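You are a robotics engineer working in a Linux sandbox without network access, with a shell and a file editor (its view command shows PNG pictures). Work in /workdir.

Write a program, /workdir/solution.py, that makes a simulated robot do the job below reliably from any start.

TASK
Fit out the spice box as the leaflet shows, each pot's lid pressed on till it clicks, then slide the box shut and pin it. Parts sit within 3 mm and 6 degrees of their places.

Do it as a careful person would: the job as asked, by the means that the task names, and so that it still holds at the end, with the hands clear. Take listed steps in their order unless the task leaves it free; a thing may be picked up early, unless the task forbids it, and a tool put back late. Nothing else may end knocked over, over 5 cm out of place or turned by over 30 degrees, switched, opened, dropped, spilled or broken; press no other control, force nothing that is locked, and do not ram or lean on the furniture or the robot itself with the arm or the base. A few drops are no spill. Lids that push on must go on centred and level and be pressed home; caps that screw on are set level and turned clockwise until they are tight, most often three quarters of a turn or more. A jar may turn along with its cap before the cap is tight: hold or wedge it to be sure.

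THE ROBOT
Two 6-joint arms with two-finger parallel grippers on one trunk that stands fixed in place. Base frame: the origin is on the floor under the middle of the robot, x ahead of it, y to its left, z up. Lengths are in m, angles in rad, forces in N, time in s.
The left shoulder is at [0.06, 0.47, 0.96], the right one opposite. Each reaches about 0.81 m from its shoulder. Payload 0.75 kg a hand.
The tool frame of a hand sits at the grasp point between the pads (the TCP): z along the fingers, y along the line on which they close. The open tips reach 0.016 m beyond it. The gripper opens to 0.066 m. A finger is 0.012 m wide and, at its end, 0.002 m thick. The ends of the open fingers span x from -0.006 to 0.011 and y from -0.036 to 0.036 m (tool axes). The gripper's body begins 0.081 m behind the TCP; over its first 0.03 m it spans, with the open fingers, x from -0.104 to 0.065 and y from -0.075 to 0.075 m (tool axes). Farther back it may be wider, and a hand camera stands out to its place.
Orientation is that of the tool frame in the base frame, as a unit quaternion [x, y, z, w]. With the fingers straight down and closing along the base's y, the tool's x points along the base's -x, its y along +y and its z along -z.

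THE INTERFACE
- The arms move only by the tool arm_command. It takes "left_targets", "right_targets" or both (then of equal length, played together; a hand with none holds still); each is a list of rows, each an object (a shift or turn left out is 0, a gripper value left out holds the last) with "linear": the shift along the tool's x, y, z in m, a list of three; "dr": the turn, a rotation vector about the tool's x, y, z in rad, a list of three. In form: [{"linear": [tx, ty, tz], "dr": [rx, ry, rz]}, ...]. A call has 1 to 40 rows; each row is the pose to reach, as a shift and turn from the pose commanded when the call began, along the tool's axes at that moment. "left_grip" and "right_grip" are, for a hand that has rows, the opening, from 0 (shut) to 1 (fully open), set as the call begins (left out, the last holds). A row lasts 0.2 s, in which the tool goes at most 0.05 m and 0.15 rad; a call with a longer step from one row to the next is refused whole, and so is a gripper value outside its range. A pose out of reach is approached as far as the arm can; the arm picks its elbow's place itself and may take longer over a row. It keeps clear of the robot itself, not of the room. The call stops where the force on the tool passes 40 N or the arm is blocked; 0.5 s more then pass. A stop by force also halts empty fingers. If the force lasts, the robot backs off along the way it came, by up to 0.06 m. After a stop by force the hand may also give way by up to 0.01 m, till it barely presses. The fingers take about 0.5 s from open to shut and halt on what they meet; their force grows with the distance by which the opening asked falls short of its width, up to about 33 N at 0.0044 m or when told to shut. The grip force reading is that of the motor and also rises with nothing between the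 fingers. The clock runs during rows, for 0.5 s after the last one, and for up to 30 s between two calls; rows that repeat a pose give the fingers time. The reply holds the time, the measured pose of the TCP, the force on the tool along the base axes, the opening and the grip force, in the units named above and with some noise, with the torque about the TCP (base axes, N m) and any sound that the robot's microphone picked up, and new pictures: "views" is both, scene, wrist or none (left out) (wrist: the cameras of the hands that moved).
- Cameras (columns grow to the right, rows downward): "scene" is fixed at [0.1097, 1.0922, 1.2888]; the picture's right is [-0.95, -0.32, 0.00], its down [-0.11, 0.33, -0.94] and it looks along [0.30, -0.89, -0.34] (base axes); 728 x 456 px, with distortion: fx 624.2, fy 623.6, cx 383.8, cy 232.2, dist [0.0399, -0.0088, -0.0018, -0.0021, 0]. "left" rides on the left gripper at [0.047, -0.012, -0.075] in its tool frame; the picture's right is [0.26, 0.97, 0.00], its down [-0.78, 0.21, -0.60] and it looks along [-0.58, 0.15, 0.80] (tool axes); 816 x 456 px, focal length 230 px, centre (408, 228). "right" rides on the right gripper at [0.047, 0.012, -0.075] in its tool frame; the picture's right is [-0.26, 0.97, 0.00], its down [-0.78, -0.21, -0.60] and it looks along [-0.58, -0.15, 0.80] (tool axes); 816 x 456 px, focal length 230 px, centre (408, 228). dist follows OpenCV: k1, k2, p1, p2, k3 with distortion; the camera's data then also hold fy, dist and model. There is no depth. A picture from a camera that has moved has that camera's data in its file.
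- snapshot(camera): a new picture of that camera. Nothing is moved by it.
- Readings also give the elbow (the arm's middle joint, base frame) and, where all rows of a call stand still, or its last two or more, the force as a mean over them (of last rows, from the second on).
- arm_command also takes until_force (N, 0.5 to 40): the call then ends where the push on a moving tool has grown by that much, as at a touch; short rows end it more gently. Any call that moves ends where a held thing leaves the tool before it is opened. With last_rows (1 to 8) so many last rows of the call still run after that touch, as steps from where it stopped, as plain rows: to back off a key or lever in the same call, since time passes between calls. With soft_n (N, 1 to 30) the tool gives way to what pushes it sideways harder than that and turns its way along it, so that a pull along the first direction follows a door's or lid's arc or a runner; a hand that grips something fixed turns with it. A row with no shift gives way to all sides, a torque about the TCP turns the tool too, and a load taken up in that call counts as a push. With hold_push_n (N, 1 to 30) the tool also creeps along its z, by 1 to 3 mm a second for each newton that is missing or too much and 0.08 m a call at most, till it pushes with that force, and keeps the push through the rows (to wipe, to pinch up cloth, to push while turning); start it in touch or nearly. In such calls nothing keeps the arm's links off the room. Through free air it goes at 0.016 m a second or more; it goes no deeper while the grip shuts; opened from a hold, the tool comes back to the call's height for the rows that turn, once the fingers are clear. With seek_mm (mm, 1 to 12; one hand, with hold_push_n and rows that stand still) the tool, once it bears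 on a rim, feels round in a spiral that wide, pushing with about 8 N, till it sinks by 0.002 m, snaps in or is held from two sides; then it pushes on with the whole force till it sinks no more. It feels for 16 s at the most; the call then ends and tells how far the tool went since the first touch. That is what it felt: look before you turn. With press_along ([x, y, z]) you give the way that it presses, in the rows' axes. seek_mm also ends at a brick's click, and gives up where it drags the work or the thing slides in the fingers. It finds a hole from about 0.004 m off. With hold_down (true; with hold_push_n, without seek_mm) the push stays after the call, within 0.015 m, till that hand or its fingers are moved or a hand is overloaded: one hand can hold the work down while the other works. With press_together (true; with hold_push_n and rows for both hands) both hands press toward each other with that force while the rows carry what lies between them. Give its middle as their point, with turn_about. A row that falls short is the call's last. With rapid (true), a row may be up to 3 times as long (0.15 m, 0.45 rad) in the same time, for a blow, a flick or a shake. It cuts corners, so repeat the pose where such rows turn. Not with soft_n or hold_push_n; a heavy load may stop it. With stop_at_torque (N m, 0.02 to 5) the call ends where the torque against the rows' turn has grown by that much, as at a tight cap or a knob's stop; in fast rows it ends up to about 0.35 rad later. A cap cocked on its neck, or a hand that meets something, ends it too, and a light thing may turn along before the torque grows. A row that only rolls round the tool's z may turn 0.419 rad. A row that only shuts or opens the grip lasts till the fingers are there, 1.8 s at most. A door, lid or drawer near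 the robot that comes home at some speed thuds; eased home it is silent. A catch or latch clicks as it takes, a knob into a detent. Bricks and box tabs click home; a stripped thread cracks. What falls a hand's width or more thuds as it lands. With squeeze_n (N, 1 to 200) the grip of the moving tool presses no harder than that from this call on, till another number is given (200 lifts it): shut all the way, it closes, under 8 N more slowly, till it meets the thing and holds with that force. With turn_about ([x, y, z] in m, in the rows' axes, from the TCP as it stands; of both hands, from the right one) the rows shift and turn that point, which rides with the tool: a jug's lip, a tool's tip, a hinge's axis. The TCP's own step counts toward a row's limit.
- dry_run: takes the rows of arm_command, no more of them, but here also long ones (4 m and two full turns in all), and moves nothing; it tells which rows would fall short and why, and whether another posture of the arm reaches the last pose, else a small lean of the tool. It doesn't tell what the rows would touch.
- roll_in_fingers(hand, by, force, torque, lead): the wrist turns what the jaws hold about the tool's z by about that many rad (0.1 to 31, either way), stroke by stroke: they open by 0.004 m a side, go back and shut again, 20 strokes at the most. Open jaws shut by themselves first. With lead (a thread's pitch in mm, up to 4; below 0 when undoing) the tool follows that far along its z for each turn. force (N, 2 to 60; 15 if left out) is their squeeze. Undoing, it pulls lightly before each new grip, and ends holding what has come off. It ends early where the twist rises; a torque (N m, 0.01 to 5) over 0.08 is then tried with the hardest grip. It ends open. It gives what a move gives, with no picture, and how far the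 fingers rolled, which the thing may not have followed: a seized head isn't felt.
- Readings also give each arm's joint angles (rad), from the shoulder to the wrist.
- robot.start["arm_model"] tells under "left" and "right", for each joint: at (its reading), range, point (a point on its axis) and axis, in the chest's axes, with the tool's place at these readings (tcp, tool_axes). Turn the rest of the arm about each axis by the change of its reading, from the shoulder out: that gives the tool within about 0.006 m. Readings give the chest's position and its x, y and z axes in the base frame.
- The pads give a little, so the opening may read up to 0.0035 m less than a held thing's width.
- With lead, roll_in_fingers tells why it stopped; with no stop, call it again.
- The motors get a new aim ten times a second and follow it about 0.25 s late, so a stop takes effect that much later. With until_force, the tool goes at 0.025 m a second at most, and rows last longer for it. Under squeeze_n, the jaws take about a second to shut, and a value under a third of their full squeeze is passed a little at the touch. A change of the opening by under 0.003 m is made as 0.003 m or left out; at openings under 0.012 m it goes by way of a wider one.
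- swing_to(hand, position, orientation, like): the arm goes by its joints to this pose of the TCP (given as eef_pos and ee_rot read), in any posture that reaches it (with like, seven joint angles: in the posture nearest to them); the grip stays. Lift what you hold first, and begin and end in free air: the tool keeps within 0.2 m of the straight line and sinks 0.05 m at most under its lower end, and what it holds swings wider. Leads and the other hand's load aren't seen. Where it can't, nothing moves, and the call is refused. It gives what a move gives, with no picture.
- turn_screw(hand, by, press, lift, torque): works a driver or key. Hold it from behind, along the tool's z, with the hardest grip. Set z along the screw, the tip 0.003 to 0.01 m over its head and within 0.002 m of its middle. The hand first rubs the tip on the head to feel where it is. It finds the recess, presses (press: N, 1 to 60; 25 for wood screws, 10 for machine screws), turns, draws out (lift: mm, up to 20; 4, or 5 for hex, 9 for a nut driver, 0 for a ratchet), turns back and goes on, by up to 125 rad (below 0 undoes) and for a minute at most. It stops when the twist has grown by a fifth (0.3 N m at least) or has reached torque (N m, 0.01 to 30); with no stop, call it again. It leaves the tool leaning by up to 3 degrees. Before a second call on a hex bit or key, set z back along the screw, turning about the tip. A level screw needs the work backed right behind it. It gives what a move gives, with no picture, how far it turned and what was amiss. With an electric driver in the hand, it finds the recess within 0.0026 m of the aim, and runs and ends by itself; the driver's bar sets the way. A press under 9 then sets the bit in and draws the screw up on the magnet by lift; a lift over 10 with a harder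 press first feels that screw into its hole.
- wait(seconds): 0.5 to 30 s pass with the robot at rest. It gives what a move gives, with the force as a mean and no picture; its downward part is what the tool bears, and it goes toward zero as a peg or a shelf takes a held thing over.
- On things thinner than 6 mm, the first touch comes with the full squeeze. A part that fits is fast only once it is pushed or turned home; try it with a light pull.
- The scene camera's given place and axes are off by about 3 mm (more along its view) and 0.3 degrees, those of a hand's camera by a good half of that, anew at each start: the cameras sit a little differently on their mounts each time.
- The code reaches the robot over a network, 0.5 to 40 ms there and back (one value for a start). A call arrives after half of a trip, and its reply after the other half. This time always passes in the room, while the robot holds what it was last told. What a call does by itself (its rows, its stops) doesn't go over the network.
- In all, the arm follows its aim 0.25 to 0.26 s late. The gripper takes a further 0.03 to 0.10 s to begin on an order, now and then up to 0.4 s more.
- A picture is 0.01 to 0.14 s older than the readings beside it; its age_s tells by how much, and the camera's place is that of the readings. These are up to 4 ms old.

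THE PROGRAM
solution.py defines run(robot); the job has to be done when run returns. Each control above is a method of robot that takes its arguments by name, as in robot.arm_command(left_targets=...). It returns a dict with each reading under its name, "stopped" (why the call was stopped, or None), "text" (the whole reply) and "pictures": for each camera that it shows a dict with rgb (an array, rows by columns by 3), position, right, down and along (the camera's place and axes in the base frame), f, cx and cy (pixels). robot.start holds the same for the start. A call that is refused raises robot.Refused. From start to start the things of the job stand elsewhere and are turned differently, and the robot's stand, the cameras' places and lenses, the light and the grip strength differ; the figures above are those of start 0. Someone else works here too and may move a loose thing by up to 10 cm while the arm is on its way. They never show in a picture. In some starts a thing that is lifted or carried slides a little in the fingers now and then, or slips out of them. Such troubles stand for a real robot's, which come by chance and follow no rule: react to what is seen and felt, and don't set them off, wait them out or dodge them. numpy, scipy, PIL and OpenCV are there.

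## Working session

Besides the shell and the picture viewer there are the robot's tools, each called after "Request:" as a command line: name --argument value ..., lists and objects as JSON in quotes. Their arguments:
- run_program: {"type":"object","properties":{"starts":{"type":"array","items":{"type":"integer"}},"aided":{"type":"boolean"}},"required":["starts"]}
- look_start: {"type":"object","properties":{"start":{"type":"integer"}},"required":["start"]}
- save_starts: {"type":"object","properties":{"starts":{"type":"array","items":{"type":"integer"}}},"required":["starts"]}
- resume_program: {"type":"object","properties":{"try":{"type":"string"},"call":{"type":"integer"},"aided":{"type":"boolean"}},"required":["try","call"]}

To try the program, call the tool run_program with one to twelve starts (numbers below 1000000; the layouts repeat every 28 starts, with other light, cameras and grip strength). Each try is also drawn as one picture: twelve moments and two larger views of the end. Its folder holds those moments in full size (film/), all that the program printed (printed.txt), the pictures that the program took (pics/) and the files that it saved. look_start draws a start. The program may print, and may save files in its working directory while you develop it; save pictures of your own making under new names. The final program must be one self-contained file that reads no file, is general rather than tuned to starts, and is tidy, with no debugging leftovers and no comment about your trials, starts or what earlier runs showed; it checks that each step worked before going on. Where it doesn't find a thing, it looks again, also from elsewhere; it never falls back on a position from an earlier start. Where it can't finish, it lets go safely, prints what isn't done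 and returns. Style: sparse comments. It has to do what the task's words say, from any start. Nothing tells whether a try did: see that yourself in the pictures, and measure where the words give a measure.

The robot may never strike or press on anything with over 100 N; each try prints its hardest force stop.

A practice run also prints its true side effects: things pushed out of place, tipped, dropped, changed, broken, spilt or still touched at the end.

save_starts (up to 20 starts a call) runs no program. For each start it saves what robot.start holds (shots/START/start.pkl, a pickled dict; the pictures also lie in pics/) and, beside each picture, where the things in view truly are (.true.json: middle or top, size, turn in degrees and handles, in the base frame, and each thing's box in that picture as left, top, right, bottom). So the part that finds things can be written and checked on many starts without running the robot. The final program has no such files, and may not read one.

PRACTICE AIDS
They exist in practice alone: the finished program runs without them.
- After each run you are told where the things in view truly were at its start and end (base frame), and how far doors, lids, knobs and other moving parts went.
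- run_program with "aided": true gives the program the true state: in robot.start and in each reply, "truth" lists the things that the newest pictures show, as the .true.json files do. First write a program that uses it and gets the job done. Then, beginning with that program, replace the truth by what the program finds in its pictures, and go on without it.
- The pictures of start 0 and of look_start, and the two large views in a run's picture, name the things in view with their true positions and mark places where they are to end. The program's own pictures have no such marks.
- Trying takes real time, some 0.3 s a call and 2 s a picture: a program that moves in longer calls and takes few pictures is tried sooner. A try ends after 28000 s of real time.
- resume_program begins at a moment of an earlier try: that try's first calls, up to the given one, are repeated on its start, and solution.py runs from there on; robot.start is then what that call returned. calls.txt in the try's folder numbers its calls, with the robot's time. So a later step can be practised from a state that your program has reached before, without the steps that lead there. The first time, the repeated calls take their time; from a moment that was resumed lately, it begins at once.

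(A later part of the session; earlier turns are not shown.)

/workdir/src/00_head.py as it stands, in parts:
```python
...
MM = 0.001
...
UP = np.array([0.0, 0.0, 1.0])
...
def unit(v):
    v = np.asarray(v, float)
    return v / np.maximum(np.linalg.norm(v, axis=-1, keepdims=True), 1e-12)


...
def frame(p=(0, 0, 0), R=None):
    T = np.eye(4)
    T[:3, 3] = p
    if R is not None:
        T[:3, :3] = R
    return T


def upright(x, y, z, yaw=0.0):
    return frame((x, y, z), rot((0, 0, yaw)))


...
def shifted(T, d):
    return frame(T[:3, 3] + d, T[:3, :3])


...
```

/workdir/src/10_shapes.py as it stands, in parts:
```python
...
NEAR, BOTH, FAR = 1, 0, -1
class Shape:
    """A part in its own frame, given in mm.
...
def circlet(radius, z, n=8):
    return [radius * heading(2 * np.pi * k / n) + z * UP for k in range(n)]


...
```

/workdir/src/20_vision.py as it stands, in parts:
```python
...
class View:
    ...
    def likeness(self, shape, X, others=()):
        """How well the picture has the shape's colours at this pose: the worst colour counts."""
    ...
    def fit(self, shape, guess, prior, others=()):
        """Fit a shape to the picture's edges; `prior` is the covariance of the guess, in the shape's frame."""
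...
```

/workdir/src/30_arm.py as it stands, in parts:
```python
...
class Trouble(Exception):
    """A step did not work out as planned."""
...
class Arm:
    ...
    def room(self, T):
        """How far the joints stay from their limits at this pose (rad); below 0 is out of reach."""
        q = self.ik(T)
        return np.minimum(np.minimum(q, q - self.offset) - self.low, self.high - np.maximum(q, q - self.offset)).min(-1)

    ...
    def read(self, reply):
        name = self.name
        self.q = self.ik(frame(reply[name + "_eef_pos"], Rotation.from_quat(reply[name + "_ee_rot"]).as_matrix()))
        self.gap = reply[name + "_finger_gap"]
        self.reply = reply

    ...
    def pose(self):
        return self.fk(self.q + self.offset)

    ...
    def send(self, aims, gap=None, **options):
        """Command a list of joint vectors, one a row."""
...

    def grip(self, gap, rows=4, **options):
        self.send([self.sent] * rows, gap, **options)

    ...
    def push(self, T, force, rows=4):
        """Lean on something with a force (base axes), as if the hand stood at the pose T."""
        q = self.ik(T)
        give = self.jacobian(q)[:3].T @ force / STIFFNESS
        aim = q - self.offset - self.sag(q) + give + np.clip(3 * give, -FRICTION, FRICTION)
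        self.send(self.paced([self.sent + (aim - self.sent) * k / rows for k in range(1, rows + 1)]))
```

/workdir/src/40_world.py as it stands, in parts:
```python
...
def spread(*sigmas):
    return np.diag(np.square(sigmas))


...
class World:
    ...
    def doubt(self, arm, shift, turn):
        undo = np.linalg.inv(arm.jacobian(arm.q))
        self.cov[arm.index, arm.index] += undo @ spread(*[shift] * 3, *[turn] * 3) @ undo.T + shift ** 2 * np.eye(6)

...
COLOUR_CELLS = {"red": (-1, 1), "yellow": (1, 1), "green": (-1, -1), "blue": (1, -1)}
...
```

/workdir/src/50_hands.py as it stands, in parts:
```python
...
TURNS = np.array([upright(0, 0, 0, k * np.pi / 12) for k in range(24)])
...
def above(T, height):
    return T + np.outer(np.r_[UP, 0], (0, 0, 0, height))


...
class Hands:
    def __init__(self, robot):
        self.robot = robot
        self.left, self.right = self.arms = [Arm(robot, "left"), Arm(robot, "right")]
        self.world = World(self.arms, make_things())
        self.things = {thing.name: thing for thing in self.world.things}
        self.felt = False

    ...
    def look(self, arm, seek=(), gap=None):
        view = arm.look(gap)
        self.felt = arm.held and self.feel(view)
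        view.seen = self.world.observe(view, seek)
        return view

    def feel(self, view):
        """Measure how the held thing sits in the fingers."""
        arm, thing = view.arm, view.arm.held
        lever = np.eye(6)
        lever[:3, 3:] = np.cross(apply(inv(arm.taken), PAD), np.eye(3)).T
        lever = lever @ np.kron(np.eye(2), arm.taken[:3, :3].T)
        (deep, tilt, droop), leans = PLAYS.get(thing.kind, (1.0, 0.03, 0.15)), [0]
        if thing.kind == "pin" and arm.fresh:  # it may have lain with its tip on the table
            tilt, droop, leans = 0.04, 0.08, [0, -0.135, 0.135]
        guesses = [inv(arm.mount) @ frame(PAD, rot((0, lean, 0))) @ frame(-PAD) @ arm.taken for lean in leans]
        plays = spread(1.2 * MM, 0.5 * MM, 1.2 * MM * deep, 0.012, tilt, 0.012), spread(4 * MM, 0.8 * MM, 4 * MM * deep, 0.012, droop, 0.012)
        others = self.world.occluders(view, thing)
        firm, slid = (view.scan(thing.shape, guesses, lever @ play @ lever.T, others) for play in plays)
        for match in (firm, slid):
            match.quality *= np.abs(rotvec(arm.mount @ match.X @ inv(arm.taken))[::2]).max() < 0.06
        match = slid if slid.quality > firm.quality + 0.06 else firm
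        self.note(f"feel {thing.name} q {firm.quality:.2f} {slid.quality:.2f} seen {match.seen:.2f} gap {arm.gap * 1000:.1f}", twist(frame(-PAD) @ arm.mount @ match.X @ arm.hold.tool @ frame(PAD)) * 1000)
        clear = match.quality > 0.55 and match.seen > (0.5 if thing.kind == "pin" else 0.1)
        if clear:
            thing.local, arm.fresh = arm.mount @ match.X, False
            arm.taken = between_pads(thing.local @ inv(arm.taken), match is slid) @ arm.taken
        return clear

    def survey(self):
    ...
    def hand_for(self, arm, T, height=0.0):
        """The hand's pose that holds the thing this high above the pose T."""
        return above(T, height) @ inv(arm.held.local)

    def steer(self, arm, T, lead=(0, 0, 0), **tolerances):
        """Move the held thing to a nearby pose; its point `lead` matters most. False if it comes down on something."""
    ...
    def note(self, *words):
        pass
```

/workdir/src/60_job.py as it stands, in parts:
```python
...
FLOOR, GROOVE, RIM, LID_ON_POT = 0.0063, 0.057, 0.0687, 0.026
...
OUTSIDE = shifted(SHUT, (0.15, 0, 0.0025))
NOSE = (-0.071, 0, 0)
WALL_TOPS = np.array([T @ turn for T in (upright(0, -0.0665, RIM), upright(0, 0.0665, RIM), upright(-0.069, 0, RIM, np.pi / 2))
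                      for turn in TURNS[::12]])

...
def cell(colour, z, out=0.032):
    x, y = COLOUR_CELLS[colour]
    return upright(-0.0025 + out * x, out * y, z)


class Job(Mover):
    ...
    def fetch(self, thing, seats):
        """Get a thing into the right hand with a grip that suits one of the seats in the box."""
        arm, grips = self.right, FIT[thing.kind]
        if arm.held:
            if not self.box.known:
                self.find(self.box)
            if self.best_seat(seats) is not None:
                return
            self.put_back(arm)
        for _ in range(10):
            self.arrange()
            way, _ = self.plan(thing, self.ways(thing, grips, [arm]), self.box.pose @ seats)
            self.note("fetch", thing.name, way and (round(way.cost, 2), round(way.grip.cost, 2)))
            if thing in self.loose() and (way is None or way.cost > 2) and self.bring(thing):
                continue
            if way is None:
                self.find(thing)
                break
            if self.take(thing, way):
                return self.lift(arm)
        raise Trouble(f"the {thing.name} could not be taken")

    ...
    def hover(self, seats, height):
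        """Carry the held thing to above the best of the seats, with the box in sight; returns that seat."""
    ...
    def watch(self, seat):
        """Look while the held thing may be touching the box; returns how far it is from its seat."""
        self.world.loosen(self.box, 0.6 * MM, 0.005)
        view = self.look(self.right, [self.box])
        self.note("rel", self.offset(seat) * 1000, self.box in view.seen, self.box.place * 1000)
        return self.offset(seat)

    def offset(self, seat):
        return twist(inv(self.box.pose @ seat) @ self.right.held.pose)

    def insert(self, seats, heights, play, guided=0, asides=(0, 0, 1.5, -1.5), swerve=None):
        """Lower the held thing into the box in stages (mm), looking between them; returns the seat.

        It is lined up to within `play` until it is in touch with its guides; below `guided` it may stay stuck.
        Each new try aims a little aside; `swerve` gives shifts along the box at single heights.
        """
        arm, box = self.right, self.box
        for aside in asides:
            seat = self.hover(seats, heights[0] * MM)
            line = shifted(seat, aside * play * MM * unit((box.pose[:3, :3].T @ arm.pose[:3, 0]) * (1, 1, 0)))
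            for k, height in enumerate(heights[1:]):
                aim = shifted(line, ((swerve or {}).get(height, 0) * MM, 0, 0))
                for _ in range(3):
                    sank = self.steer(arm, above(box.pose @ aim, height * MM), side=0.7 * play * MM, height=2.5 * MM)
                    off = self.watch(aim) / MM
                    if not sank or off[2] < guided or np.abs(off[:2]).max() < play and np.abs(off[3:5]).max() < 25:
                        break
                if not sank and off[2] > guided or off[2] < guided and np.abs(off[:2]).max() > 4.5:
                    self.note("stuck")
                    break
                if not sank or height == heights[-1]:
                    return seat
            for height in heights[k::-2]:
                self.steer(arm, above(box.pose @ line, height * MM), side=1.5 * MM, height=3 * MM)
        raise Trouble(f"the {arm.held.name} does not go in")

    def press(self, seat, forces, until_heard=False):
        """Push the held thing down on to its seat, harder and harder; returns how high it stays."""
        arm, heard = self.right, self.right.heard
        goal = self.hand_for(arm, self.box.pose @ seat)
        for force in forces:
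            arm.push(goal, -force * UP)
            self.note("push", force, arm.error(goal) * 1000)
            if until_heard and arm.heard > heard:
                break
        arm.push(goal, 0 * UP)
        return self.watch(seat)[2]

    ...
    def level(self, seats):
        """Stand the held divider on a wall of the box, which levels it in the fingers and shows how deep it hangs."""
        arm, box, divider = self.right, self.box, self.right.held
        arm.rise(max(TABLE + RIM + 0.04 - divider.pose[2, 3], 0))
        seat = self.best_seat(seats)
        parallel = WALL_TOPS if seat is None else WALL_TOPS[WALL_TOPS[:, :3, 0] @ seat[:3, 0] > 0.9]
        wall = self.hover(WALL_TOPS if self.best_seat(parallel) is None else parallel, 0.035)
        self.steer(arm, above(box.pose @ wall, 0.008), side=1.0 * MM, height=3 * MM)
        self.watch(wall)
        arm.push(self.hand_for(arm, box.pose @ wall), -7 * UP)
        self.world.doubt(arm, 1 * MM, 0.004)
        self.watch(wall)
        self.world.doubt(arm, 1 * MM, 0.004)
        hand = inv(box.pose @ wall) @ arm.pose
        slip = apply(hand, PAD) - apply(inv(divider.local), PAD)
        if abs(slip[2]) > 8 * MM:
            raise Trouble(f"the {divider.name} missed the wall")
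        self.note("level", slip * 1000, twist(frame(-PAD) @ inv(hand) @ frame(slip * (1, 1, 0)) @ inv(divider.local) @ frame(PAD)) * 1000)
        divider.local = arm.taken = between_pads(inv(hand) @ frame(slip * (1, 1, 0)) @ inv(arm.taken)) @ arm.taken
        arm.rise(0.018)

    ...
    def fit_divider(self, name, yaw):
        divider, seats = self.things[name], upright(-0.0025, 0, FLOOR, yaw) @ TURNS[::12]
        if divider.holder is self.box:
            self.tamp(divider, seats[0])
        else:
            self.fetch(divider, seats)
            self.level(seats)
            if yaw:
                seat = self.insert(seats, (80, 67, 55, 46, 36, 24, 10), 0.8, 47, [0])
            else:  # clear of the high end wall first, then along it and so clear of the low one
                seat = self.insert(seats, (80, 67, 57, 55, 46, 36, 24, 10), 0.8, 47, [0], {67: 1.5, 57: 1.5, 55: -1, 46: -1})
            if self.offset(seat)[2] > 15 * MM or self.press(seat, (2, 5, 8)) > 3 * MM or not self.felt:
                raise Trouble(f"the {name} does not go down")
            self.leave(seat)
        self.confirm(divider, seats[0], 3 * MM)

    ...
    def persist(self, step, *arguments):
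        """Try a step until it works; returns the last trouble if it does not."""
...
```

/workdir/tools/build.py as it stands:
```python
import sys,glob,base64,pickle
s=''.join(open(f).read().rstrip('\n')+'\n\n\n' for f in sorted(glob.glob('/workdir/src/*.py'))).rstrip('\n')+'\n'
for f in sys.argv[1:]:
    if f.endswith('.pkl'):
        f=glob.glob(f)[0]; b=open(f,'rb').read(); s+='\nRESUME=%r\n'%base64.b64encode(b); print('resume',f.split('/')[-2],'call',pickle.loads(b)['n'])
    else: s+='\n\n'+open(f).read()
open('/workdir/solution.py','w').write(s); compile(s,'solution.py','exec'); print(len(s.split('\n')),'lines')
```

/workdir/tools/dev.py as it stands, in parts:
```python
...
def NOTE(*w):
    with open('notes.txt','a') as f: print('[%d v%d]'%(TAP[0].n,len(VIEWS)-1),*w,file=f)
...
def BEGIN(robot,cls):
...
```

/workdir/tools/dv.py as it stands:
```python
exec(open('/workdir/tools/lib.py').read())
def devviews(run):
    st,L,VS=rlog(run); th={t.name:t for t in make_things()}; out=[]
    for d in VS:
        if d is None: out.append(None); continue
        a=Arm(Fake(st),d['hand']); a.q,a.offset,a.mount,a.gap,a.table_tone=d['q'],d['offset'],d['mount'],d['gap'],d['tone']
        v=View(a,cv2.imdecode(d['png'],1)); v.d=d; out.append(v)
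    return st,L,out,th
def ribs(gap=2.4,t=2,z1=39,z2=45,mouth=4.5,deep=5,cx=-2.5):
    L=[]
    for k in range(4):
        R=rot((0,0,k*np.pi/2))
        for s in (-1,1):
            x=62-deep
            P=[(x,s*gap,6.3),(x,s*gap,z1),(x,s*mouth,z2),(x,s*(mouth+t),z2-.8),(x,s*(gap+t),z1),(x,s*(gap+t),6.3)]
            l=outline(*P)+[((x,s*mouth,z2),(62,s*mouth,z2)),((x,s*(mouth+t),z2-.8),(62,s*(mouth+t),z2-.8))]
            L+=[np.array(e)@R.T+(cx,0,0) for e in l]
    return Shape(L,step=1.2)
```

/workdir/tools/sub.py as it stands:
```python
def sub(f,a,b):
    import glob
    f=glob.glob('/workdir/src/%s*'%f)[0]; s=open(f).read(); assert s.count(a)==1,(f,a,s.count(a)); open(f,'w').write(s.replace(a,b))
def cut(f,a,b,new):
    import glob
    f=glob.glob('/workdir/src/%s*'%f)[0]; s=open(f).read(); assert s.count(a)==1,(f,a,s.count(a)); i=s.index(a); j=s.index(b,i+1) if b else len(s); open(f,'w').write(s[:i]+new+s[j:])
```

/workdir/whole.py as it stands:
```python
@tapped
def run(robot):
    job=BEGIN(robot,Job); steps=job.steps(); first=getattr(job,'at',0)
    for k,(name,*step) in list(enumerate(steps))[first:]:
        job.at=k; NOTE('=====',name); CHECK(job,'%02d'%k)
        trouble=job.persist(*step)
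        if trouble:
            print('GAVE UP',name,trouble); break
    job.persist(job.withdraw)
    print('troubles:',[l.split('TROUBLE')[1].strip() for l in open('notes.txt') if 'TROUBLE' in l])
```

View /workdir/v/a.png

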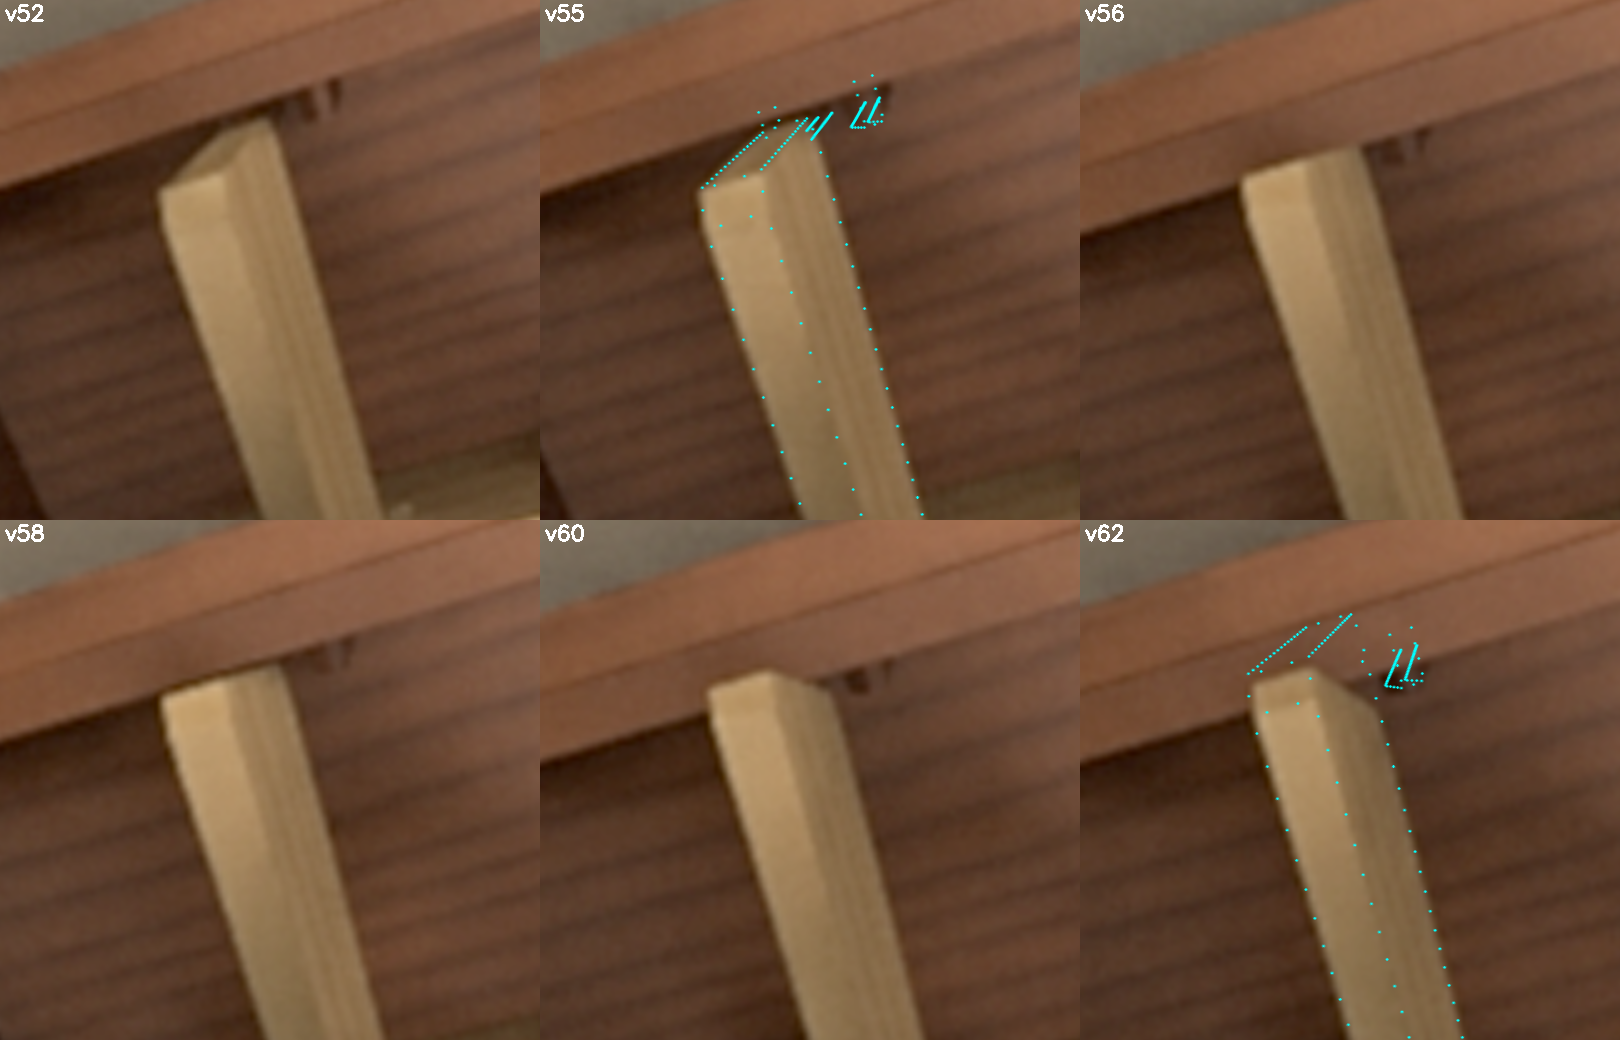

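```bash
cd /workdir; cat > /tmp/e.py <<'E'
exec(open('/workdir/tools/sub.py').read())
cut('60','    def insert(self','    def press(self','''    def insert(self, seats, heights, play, guided=0, asides=(0, 0, 1.5, -1.5), skewed=0):
        """Lower the held thing into the box in stages (mm), looking between them; returns the seat.

        It is lined up to within `play` until it is in touch with its guides; below `guided` it may stay stuck.
        Each new try aims a little aside. In the first `skewed` stages it is turned, to pass between the walls with room to spare.
        """
        arm, box = self.right, self.box
        for aside in asides:
            seat = self.hover(seats, heights[0] * MM)
            line = shifted(seat, aside * play * MM * unit((box.pose[:3, :3].T @ arm.pose[:3, 0]) * (1, 1, 0)))
            turned = max((line @ upright(0, 0, 0, yaw) for yaw in (-SKEW, SKEW)), key=lambda T: arm.room(self.hand_for(arm, box.pose @ T, 0.05)))
            stages = [above(turned if k <= skewed and skewed else line, height * MM) for k, height in enumerate(heights)]
            for k, stage in enumerate(stages[1:]):
                for _ in range(3):
                    sank = self.steer(arm, box.pose @ stage, side=0.7 * play * MM, height=2.5 * MM)
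                    off = self.watch(above(stage, seat[2, 3] - stage[2, 3])) / MM
                    if not sank or off[2] < guided or np.abs(off[:2]).max() < play and np.abs(off[3:5]).max() < 25:
                        break
                if not sank and off[2] > guided or off[2] < guided and np.abs(off[:2]).max() > 4.5:
                    self.note("stuck")
                    break
                if not sank or stage is stages[-1]:
                    return seat
            for stage in stages[k::-1]:
                self.steer(arm, box.pose @ stage, side=1.5 * MM, height=3 * MM)
        raise Trouble(f"the {arm.held.name} does not go in")

''')
sub('60','NOSE = (-0.071, 0, 0)\n','NOSE = (-0.071, 0, 0)\nSKEW = 0.35\n')
sub('60','''        arm.push(self.hand_for(arm, box.pose @ wall), -7 * UP)
        self.world.doubt(arm, 1 * MM, 0.004)
        self.watch(wall)
        self.world.doubt(arm, 1 * MM, 0.004)
''','''        arm.grip(0, squeeze=6)
        arm.push(self.hand_for(arm, box.pose @ wall), -4 * UP)
        arm.grip(0)
        self.watch(wall)
''')
sub('60','''            self.fetch(divider, seats)
            self.level(seats)
            if yaw:
                seat = self.insert(seats, (80, 67, 55, 46, 36, 24, 10), 0.8, 47, [0])
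            else:  # clear of the high end wall first, then along it and so clear of the low one
                seat = self.insert(seats, (80, 67, 57, 55, 46, 36, 24, 10), 0.8, 47, [0], {67: 1.5, 57: 1.5, 55: -1, 46: -1})
            if self.offset(seat)[2] > 15 * MM or self.press(seat, (2, 5, 8)) > 3 * MM or not self.felt:
''','''            again = self.right.held is divider
            self.fetch(divider, seats)
            if again:
                self.level(seats)
            seat = self.insert(seats, (80, 70, 46, 45, 36, 24, 10), 1.0, 41, [0], 2)
            if self.offset(seat)[2] > 15 * MM or self.press(seat, (2, 5, 8)) > 3 * MM or self.askew:
''')
sub('50','self.felt = False','self.askew = False')
sub('50','        self.felt = arm.held and self.feel(view)\n','        if arm.held:\n            self.feel(view)\n')
sub('50','''        clear = match.quality > 0.55 and match.seen > (0.5 if thing.kind == "pin" else 0.1)
        if clear:
''','''        shown = match.seen > (0.5 if thing.kind == "pin" else 0.1)
        self.askew = shown and match.quality < 0.55
        if shown and not self.askew:
''')
sub('50','''match is slid) @ arm.taken
        return clear
''','''match is slid) @ arm.taken
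''')
sub('30','''    def grip(self, gap, rows=4, **options):
        self.send([self.sent] * rows, gap, **options)''','''    def grip(self, gap, rows=4, squeeze=200):
        self.send([self.sent] * rows, gap, squeeze_n=squeeze)''')
E
python3 /tmp/e.py; grep -n "felt\|\.grip(" src/*.py; python3 tools/build.py tools/dev.py whole.py runs/020_start129/ck_02.pkl; grep -n "^\[189 \|^\[193 " runs/020_start129/notes.txt | head -3
```

```text
src/50_hands.py:219:        arm.grip(0, 5)
src/50_hands.py:222:            arm.grip(grip.opening)
src/50_hands.py:255:        arm.grip(arm.hold.release, 5)
src/60_job.py:190:        arm.grip(0, squeeze=6)
src/60_job.py:192:        arm.grip(0)
resume 020_start129 call 129
1894 lines
87:[189 v62] feel upper divider q 0.65 0.65 seen 0.31 gap 2.7 [ 1.   0.1  0.1 -3.6 -3.7 23.1]
88:[189 v62] rel [-2.6 -0.2 43.1  0.2 -1.5 -9.1] True [ 465.7 -123.8 2363.1]
89:[189 v62] TROUBLE the upper divider does not go down
```

```bash
cd /workdir; sed -i 's/36, 24, 10), 1.0, 41, \[0\], 2)/36, 24, 10), 1.0, 47, [0], 2)/' src/60_job.py; cat > t.py <<'E'
@tapped
def run(robot):
    job=BEGIN(robot,Job); arm=job.right; box=job.box
    d=job.things['upper divider']; seats=upright(-0.0025,0,FLOOR,np.pi/2)@TURNS[::12]
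    job.fetch(d,seats)
    for s in (1,-1):
        seat=job.hover(seats,0.08)
        off=seat@frame((s*0.008,0,0))
        for h in (70,52): job.steer(arm,above(box.pose@off,h*MM)); job.watch(seat)
        arm.push(job.hand_for(arm,above(box.pose@off,0.052)),-3*UP); job.watch(seat)
        NOTE('pivoted'); job.level(seats); job.level(seats)
    NOTE('go'); print(job.persist(job.fit_divider,'upper divider',np.pi/2))
E
python3 tools/build.py tools/dev.py t.py runs/020_start129/ck_02.pkl
```

```text
resume 020_start129 call 129
1896 lines
```

Request:
resume_program --try "020_start129" --call 129

```text
start 129: the program ran to its end; ended at 418 s after 116 calls; force stops 0; side effects: none; picture: runs/021_start129/film.png
truly, at the start (base frame, m): spice box middle [0.539, -0.064, 0.774], turned 16.0 degrees; slotted divider middle [0.535, -0.3, 0.765], turned -90.0 degrees; slotted divider middle [0.575, -0.3, 0.765], turned -90.0 degrees; red spice pot middle [0.348, -0.187, 0.756], turned -143.0 degrees; yellow spice pot middle [0.637, 0.212, 0.756], turned 50.0 degrees; green spice pot middle [0.479, 0.108, 0.756], turned 161.0 degrees; blue spice pot middle [0.392, 0.048, 0.756], turned -7.0 degrees; sliding lid middle [0.42, -0.443, 0.749], turned 179.0 degrees; locking pin middle [0.622, -0.391, 0.747], turned 65.0 degrees; red pot lid middle [0.522, 0.309, 0.751], turned -113.0 degrees; yellow pot lid middle [0.497, 0.213, 0.751], turned 48.0 degrees; green pot lid middle [0.429, 0.33, 0.751], turned 1.0 degrees; blue pot lid middle [0.401, 0.249, 0.751], turned 21.0 degrees; leaflet middle [0.746, -0.067, 0.873], turned -91.0 degrees
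truly, at the end (base frame, m): spice box middle [0.454, -0.134, 0.774], turned 134.0 degrees; slotted divider middle [0.456, -0.136, 0.765], turned 134.0 degrees; slotted divider middle [0.456, -0.136, 0.765], turned -136.0 degrees; red spice pot middle [0.348, -0.187, 0.756], turned -143.0 degrees; yellow spice pot middle [0.637, 0.212, 0.756], turned 50.0 degrees; green spice pot middle [0.479, 0.108, 0.756], turned 161.0 degrees; blue spice pot middle [0.392, 0.048, 0.756], turned -7.0 degrees; sliding lid middle [0.42, -0.443, 0.749], turned 179.0 degrees; locking pin middle [0.622, -0.391, 0.747], turned 65.0 degrees; red pot lid middle [0.522, 0.309, 0.751], turned -113.0 degrees; yellow pot lid middle [0.497, 0.213, 0.751], turned 48.0 degrees; green pot lid middle [0.429, 0.33, 0.751], turned 1.0 degrees; blue pot lid middle [0.401, 0.249, 0.751], turned 21.0 degrees; leaflet middle [0.746, -0.067, 0.873], turned -91.0 degrees
None
```

```bash
cd /workdir; sed -E 's/ +/ /g; s/\[ /[/g; s/ (True|False) \[[^]]*\]$/ \1/; s/upper divider//' runs/021_start129/notes.txt | grep -v "track pin" | cut -c1-130
```

```text
[129 v-1] fetch  (np.float64(0.84), 0.48)
[131 v0] take  True
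[133 v1] take  True
[134 v1] err [-0.4 0.7 0. 0.7 -3.6 -2.3]
[135 v1] gap 2.7 [-0.1 0.9 0.2 0.5 -3.5 6.1]
[137 v2] feel  q 0.79 0.80 seen 0.32 gap 2.7 [-0.9 0.1 -0. -2.8 -0.2 -1.5]
[139 v3] feel  q 0.81 0.82 seen 0.32 gap 2.7 [-0.9 0.1 -0.1 -6.6 0.1 -1. ]
[141 v4] feel  q 0.81 0.83 seen 0.32 gap 2.7 [-0.9 0.1 -0.1 -7.1 0.2 -2.5]
[141 v4] rel [7.3 0.1 70.5 4. 6.1 -2.7] True
[146 v5] feel  q 0.72 0.72 seen 0.32 gap 2.7 [-0. 0.2 -0. -1.8 -0.3 19.4]
[146 v5] rel [7.5 -0.4 51.1 -7.5 0.2 -17.5] True
[148 v6] feel  q 0.68 0.68 seen 0.32 gap 2.7 [0. 0.2 -0. -1.9 -0.7 18. ]
[148 v6] rel [6.2 1.3 49.6 -1.8 4.3 -0.8] True
[148 v6] pivoted
[151 v7] feel  q 0.68 0.68 seen 0.32 gap 2.7 [-0.1 0.3 0. -2.2 -0.8 20.4]
[153 v8] feel  q 0.69 0.73 seen 0.32 gap 2.7 [-0.1 0.3 0. 1. -1. 16.3]
[153 v8] rel [-0.4 0.2 9.7 -6.1 -1.4 5.2] True
[157 v9] feel  q 0.82 0.83 seen 0.32 gap 2.7 [-1.6 -0. -0.1 -6.6 -0.8 -4. ]
[157 v9] rel [0.1 1.4 -0.3 5.3 4.3 23.1] True
[157 v9] level [0.2 0.7 -0.2] [0. -0. -0.2 5.3 -4.2 23.2]
[161 v10] feel  q 0.80 0.80 seen 0.32 gap 2.7 [-1.6 0.1 -0.3 -6.4 -4.9 -4.5]
[163 v11] feel  q 0.82 0.82 seen 0.32 gap 2.7 [-1.6 0. -0.3 -4.6 -4.7 -3.5]
[163 v11] rel [-0.4 -1.1 8. -3.9 3.6 -1.1] True
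[167 v12] feel  q 0.73 0.80 seen 0.32 gap 2.7 [-1.5 -0. -0.8 -5.5 -5.1 -1.4]
[167 v12] rel [-1.9 -0.2 -0.3 -0.7 6.1 -6.9] True
[167 v12] level [-1.8 -0. -0.2] [0. -0. -0.2 -0.7 -6.1 -6.9]
[170 v13] feel  q 0.81 0.82 seen 0.32 gap 2.7 [-1.5 -0.1 -1.1 -9.2 -10.7 -1.7]
[173 v14] feel  q 0.80 0.81 seen 0.32 gap 2.7 [-1.5 -0.1 -1.1 -9. -9.9 -1.8]
[173 v14] rel [-8.3 -0.2 68.8 -1.3 3. -1.4] True
[175 v15] feel  q 0.61 0.62 seen 0.30 gap 2.7 [-0.7 -0.4 -1.1 -18.1 -9.7 -12.3]
[175 v15] rel [-5.5 0.8 59.6 9.5 -11.7 8.4] True
[177 v16] feel  q 0.49 0.48 seen 0.29 gap 2.7 [-0.8 -0.3 -1. -13.5 -9.6 -15.3]
[177 v16] rel [-4.8 0. 56.5 4.3 -10.7 -2.4] True
[177 v16] pivoted
[180 v17] feel  q 0.47 0.52 seen 0.32 gap 2.7 [-0.7 -0.4 -1. -12.6 -9.5 -17.1]
[183 v18] feel  q 0.62 0.63 seen 0.32 gap 2.7 [-0.6 -0.3 -1.1 -13.8 -9.2 -12.9]
[183 v18] rel [-0.5 0.1 6.4 -2.1 4.9 0.5] True
[187 v19] feel  q 0.74 0.75 seen 0.25 gap 2.7 [-1.6 -0.2 -1.1 -3.6 -8.9 -1.8]
[187 v19] rel [1.1 -0.5 -1.3 -12.2 2.3 -15.2] True
[187 v19] level [1.2 0.2 -1.3] [0. -0. -1.3 -12.1 -2.4 -15.3]
[191 v20] feel  q 0.82 0.83 seen 0.31 gap 2.7 [-1.5 0. -2.4 -6.7 -11.4 -3. ]
[193 v21] feel  q 0.80 0.81 seen 0.31 gap 2.7 [-1.5 -0. -2.4 -7.1 -11.2 -2.2]
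[193 v21] rel [-0.1 0.6 9.9 0.1 -4.1 4.1] True
[197 v22] feel  q 0.80 0.80 seen 0.31 gap 2.7 [-1.4 -0.1 -2.4 -5.5 -11.3 -2.1]
[197 v22] rel [-2.4 0.8 -0.5 0.2 5.8 1.6] True
[197 v22] level [-2.3 0.8 -0.3] [0. -0. -0.3 0.2 -5.8 1.6]
[198 v22] go
[202 v23] feel  q 0.80 0.80 seen 0.31 gap 2.7 [-1.4 0.1 -2.8 -7.1 -17. -4.5]
[204 v24] feel  q 0.81 0.82 seen 0.31 gap 2.7 [-1.4 -0. -2.8 -6.9 -16.6 -3.1]
[204 v24] rel [0.4 0.2 9.2 2. -2.9 -3.2] True
[208 v25] feel  q 0.71 0.80 seen 0.31 gap 2.7 [-1.2 -0. -3.3 -5.2 -17. -2.1]
[208 v25] rel [-1.8 0.3 -0.2 1.5 4.7 -5.9] True
[208 v25] level [-1.7 0.4 -0.1] [0. -0. -0.1 1.6 -4.7 -5.8]
[211 v26] feel  q 0.79 0.80 seen 0.31 gap 2.7 [-1.1 -0.1 -3.5 -9.3 -21.2 -1.3]
[216 v27] feel  q 0.74 0.75 seen 0.31 gap 2.7 [-1.1 -0.1 -3.5 -10.2 -20.4 -1.2]
[216 v27] rel [0.6 0.7 67.8 4.1 2.9 -1.2] True
[222 v28] feel  q 0.80 0.80 seen 0.31 gap 2.7 [-1.1 -0.3 -3.5 -10.5 -20.4 3.1]
[222 v28] rel [1. -1.5 43.8 5.9 -8. -8.5] True
[228 v29] feel  q 0.77 0.79 seen 0.30 gap 2.7 [-1.1 -0.1 -3.5 -9.5 -20.2 -0.9]
[228 v29] rel [0.2 0.5 45.2 2.4 -2.2 7.2] True
[233 v30] feel  q 0.75 0.77 seen 0.27 gap 2.7 [-1.1 -0.1 -3.6 -10.5 -20. 0.7]
[233 v30] rel [0.2 0.3 34.5 0.6 1.9 1.6] True
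[235 v31] feel  q 0.73 0.75 seen 0.21 gap 2.7 [-1.1 -0.1 -3.5 -8.8 -19.6 -2.9]
[235 v31] rel [-0.3 -0.2 23.9 -2.9 2.9 4.7] True
[237 v32] feel  q 0.70 0.72 seen 0.16 gap 2.7 [-1.2 -0.2 -3.5 -11. -19.4 -1.9]
[237 v32] rel [-0.3 -0.2 10.2 0.1 2.8 -6.9] True
[238 v32] push 2 [-0.3 0.1 0.1 -0. 1.3 4.2]
[239 v32] push 5 [-0.2 0.3 0.5 0.9 -0.5 3.5]
[240 v32] push 8 [-0.2 0.3 0.3 0. 1.3 3.5]
[242 v33] feel  q 0.73 0.75 seen 0.16 gap 2.7 [-1.4 -0.2 -3.5 -10.6 -19.1 -3.5]
[242 v33] rel [0.4 -0.3 -0.2 -1.2 1.1 -1.4] True
[245 v34] locate  q 0.77 seen 0.44 like 0.50 [-0.2 0. 0.3 7.8 -0.4 -9.8]
[245 v34] confirm  True
[245 v34] real 160 s
```

```bash
cd /workdir; export OMP_NUM_THREADS=1 OPENBLAS_NUM_THREADS=1; cat > /tmp/a.py <<'E'
exec(open('/workdir/tools/dv.py').read())
import glob,re
np.set_printoptions(suppress=True,linewidth=170,precision=2)
rim=Shape(rings=[(24.2, 32, BOTH), (20.8, 31.8, NEAR), (20.8, 31, FAR)],drums=[],skin={"rim": circlet(22.8, 32)},step=2.5)
pos=[];neg=[]
for f in sorted(glob.glob('/workdir/runs/0[12]*/notes.txt')):
    ks=[(int(m.group(1)),m.group(2)) for m in re.finditer(r'v(\d+)\] confirm (\w+ pot) (True|False)',open(f).read())][:6]
    if not ks: continue
    try: st,L,V,th=devviews(f.split('/')[-2])
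    except Exception as e: continue
    for k,n in ks:
        v=V[k]
        if n not in v.d['X']: continue
        X=v.d['X'][n]; oth=[(th[a].shape,Y) for a,Y in v.d['X'].items() if a!=n]
        pr=spread(2.5*MM,2.5*MM,.4*MM,.006,.006,0)
        m=v.fit(rim,X,pr,oth); pos.append((m.quality,m.seen,v.likeness(rim,m.X,oth)))
        B=v.d['X']['box']
        for c in COLOUR_CELLS:
            Y=B@cell(c,FLOOR)
            if all(np.linalg.norm((Y-v.d['X'][p+' pot'])[:3,3])>.03 for p in COLOUR_CELLS if p+' pot' in v.d['X']):
                o2=[(th[a].shape,Z) for a,Z in v.d['X'].items()]
                m=v.fit(rim,Y,pr,o2)
                if m.seen>.2: neg.append((m.quality,m.seen,v.likeness(rim,m.X,o2)))
pos=np.array(pos);neg=np.array(neg)
print(len(pos),np.percentile(pos,[0,5,25,50,100],axis=0).T); print(len(neg),np.percentile(neg,[0,50,75,95,100],axis=0).T)
print(pos[np.argsort(pos[:,0])[:8]])
E
python3 /tmp/a.py; grep -h "locate .* lid q" runs/0[12]*/notes.txt | grep -v sliding | awk '{print $8,$10,$12}' | sort | awk '{printf "%s; ", $0}' | fold -w 200 | head; grep -h "locate .* divider q" runs/0[12]*/notes.txt | awk '{print $4,$7,$9,$11}' | sort | awk '{printf "%s; ", $0}' | fold -w 200 | head
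```

```text
66 [[0.5  0.56 0.66 0.73 0.91]
 [0.64 0.66 0.7  0.72 1.  ]
 [0.17 0.25 0.41 0.61 0.99]]
77 [[0.17 0.31 0.35 0.44 0.5 ]
 [0.21 0.76 0.92 0.99 1.  ]
 [0.   0.01 0.02 0.11 0.32]]
[[0.5  0.72 0.61]
 [0.51 0.73 0.43]
 [0.54 0.72 0.36]
 [0.56 0.65 0.57]
 [0.57 0.68 0.17]
 [0.58 0.7  0.55]
 [0.59 1.   0.94]
 [0.59 0.8  0.61]]
0.52 0.92 0.91; 0.52 0.95 0.60; 0.56 0.96 0.74; 0.57 0.83 0.70; 0.57 0.83 0.85; 0.58 0.79 0.51; 0.59 0.96 0.78; 0.61 0.83 0.78; 0.61 0.92 0.59; 0.62 0.82 0.74; 0.62 0.91 0.47; 0.62 0.92 0.51; 0.62 0.9
3 0.81; 0.63 0.81 0.68; 0.63 0.89 0.77; 0.63 0.94 0.70; 0.63 0.94 0.89; 0.64 0.82 0.70; 0.64 0.90 0.89; 0.64 0.94 0.42; 0.64 0.95 0.64; 0.64 0.96 0.92; 0.65 0.73 0.94; 0.65 0.82 0.75; 0.65 0.84 0.69; 
0.65 0.85 0.72; 0.65 0.93 0.63; 0.65 1.00 0.94; 0.66 0.91 0.96; 0.66 0.92 0.79; 0.66 0.93 0.73; 0.66 0.95 0.46; 0.66 0.95 0.68; 0.66 1.00 0.97; 0.67 0.84 0.29; 0.67 0.85 0.73; 0.67 0.86 0.60; 0.67 0.8
7 0.68; 0.67 0.92 0.63; 0.68 0.82 0.69; 0.68 0.84 0.74; 0.68 0.86 0.90; 0.68 0.87 0.54; 0.68 0.95 0.36; 0.68 1.00 0.99; 0.68 1.00 0.99; 0.69 0.99 0.97; 0.69 0.99 0.97; 0.70 0.88 0.83; 0.70 0.91 0.57; 
0.70 0.94 0.53; 0.71 0.84 0.64; 0.71 0.85 0.61; 0.72 0.85 0.89; 0.72 0.88 0.73; 0.72 0.91 0.43; 0.72 0.92 0.68; 0.72 0.93 0.99; 0.73 0.86 0.56; 0.73 0.88 0.52; 0.73 0.88 0.89; 0.73 0.93 0.64; 0.76 0.9
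4 0.63; 0.77 0.79 0.45; 0.78 0.84 0.55; 0.79 0.95 0.72; 0.81 0.73 0.92; 0.86 0.72 0.95; lower 0.34 1.00 0.02; lower 0.37 0.92 0.03; lower 0.37 1.00 0.02; lower 0.38 0.91 0.64; lower 0.39 0.80 0.14; lower 0.39 0.89 0.38; lower 0.39 0.90 0.47; lower 0.39 0.91 0.38; lower 0.40 0.73 0.01; lo
wer 0.40 0.74 0.08; lower 0.40 0.77 0.01; lower 0.40 0.92 0.04; lower 0.41 0.83 0.40; lower 0.41 0.83 0.40; lower 0.41 0.93 0.06; lower 0.41 1.00 0.13; lower 0.42 0.89 0.00; lower 0.42 0.89 0.39; lowe
r 0.42 0.91 0.55; lower 0.42 0.92 0.02; lower 0.42 1.00 0.09; lower 0.43 0.90 0.54; lower 0.43 0.92 0.03; lower 0.43 0.92 0.42; lower 0.43 1.00 0.11; lower 0.43 1.00 0.12; lower 0.44 0.83 0.17; lower 
0.44 0.83 0.77; lower 0.44 0.85 0.17; lower 0.44 0.90 0.38; lower 0.45 0.80 0.19; lower 0.45 0.83 0.01; lower 0.45 0.90 0.40; lower 0.46 0.78 0.01; lower 0.46 0.80 0.00; lower 0.46 0.85 0.17; lower 0.
46 0.87 0.16; lower 0.46 0.87 0.17; lower 0.46 1.00 0.17; lower 0.47 0.73 0.01; lower 0.47 0.85 0.09; lower 0.48 0.73 0.02; lower 0.48 0.87 0.00; lower 0.49 0.73 0.01; lower 0.49 0.76 0.01; lower 0.49
 0.78 0.01; lower 0.49 0.78 0.48; lower 0.49 0.85 0.17; lower 0.49 1.00 0.16; lower 0.50 0.78 0.14; lower 0.51 0.79 0.17; lower 0.55 0.69 0.17; lower 0.57 0.69 0.17; lower 0.58 0.81 0.00; lower 0.59 0
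.65 0.60; lower 0.65 0.80 0.00; lower 0.68 0.68 0.62; lower 0.73 0.63 0.73; lower 0.74 0.89 1.00; lower 0.75 0.69 1.00; lower 0.78 0.86 0.62; lower 0.79 0.82 0.69; lower 0.80 0.51 0.74; lower 0.80 0.6
5 0.99; lower 0.81 0.73 0.74; lower 0.84 0.62 0.22; lower 0.84 0.65 0.59; lower 0.84 0.65 0.60; lower 0.85 0.48 0.82; lower 0.85 0.67 0.70; lower 0.87 0.74 0.56; lower 0.88 0.50 0.59; lower 0.89 0.52 
0.48; lower 0.89 0.61 0.41; lower 0.89 0.69 0.52; lower 0.89 0.72 0.96; lower 0.89 0.77 0.87; lower 0.90 0.47 0.83; lower 0.91 0.62 0.66; lower 0.93 0.52 0.66; upper 0.61 0.84 0.57; upper 0.63 0.71 1.
00; upper 0.69 0.44 0.46; upper 0.69 0.68 0.51; upper 0.70 0.61 0.84; upper 0.77 0.44 0.50; upper 0.77 0.76 0.67; upper 0.80 0.62 0.75; upper 0.81 0.62 0.55; upper 0.82 0.43 0.64; upper 0.82 0.44 0.49
```

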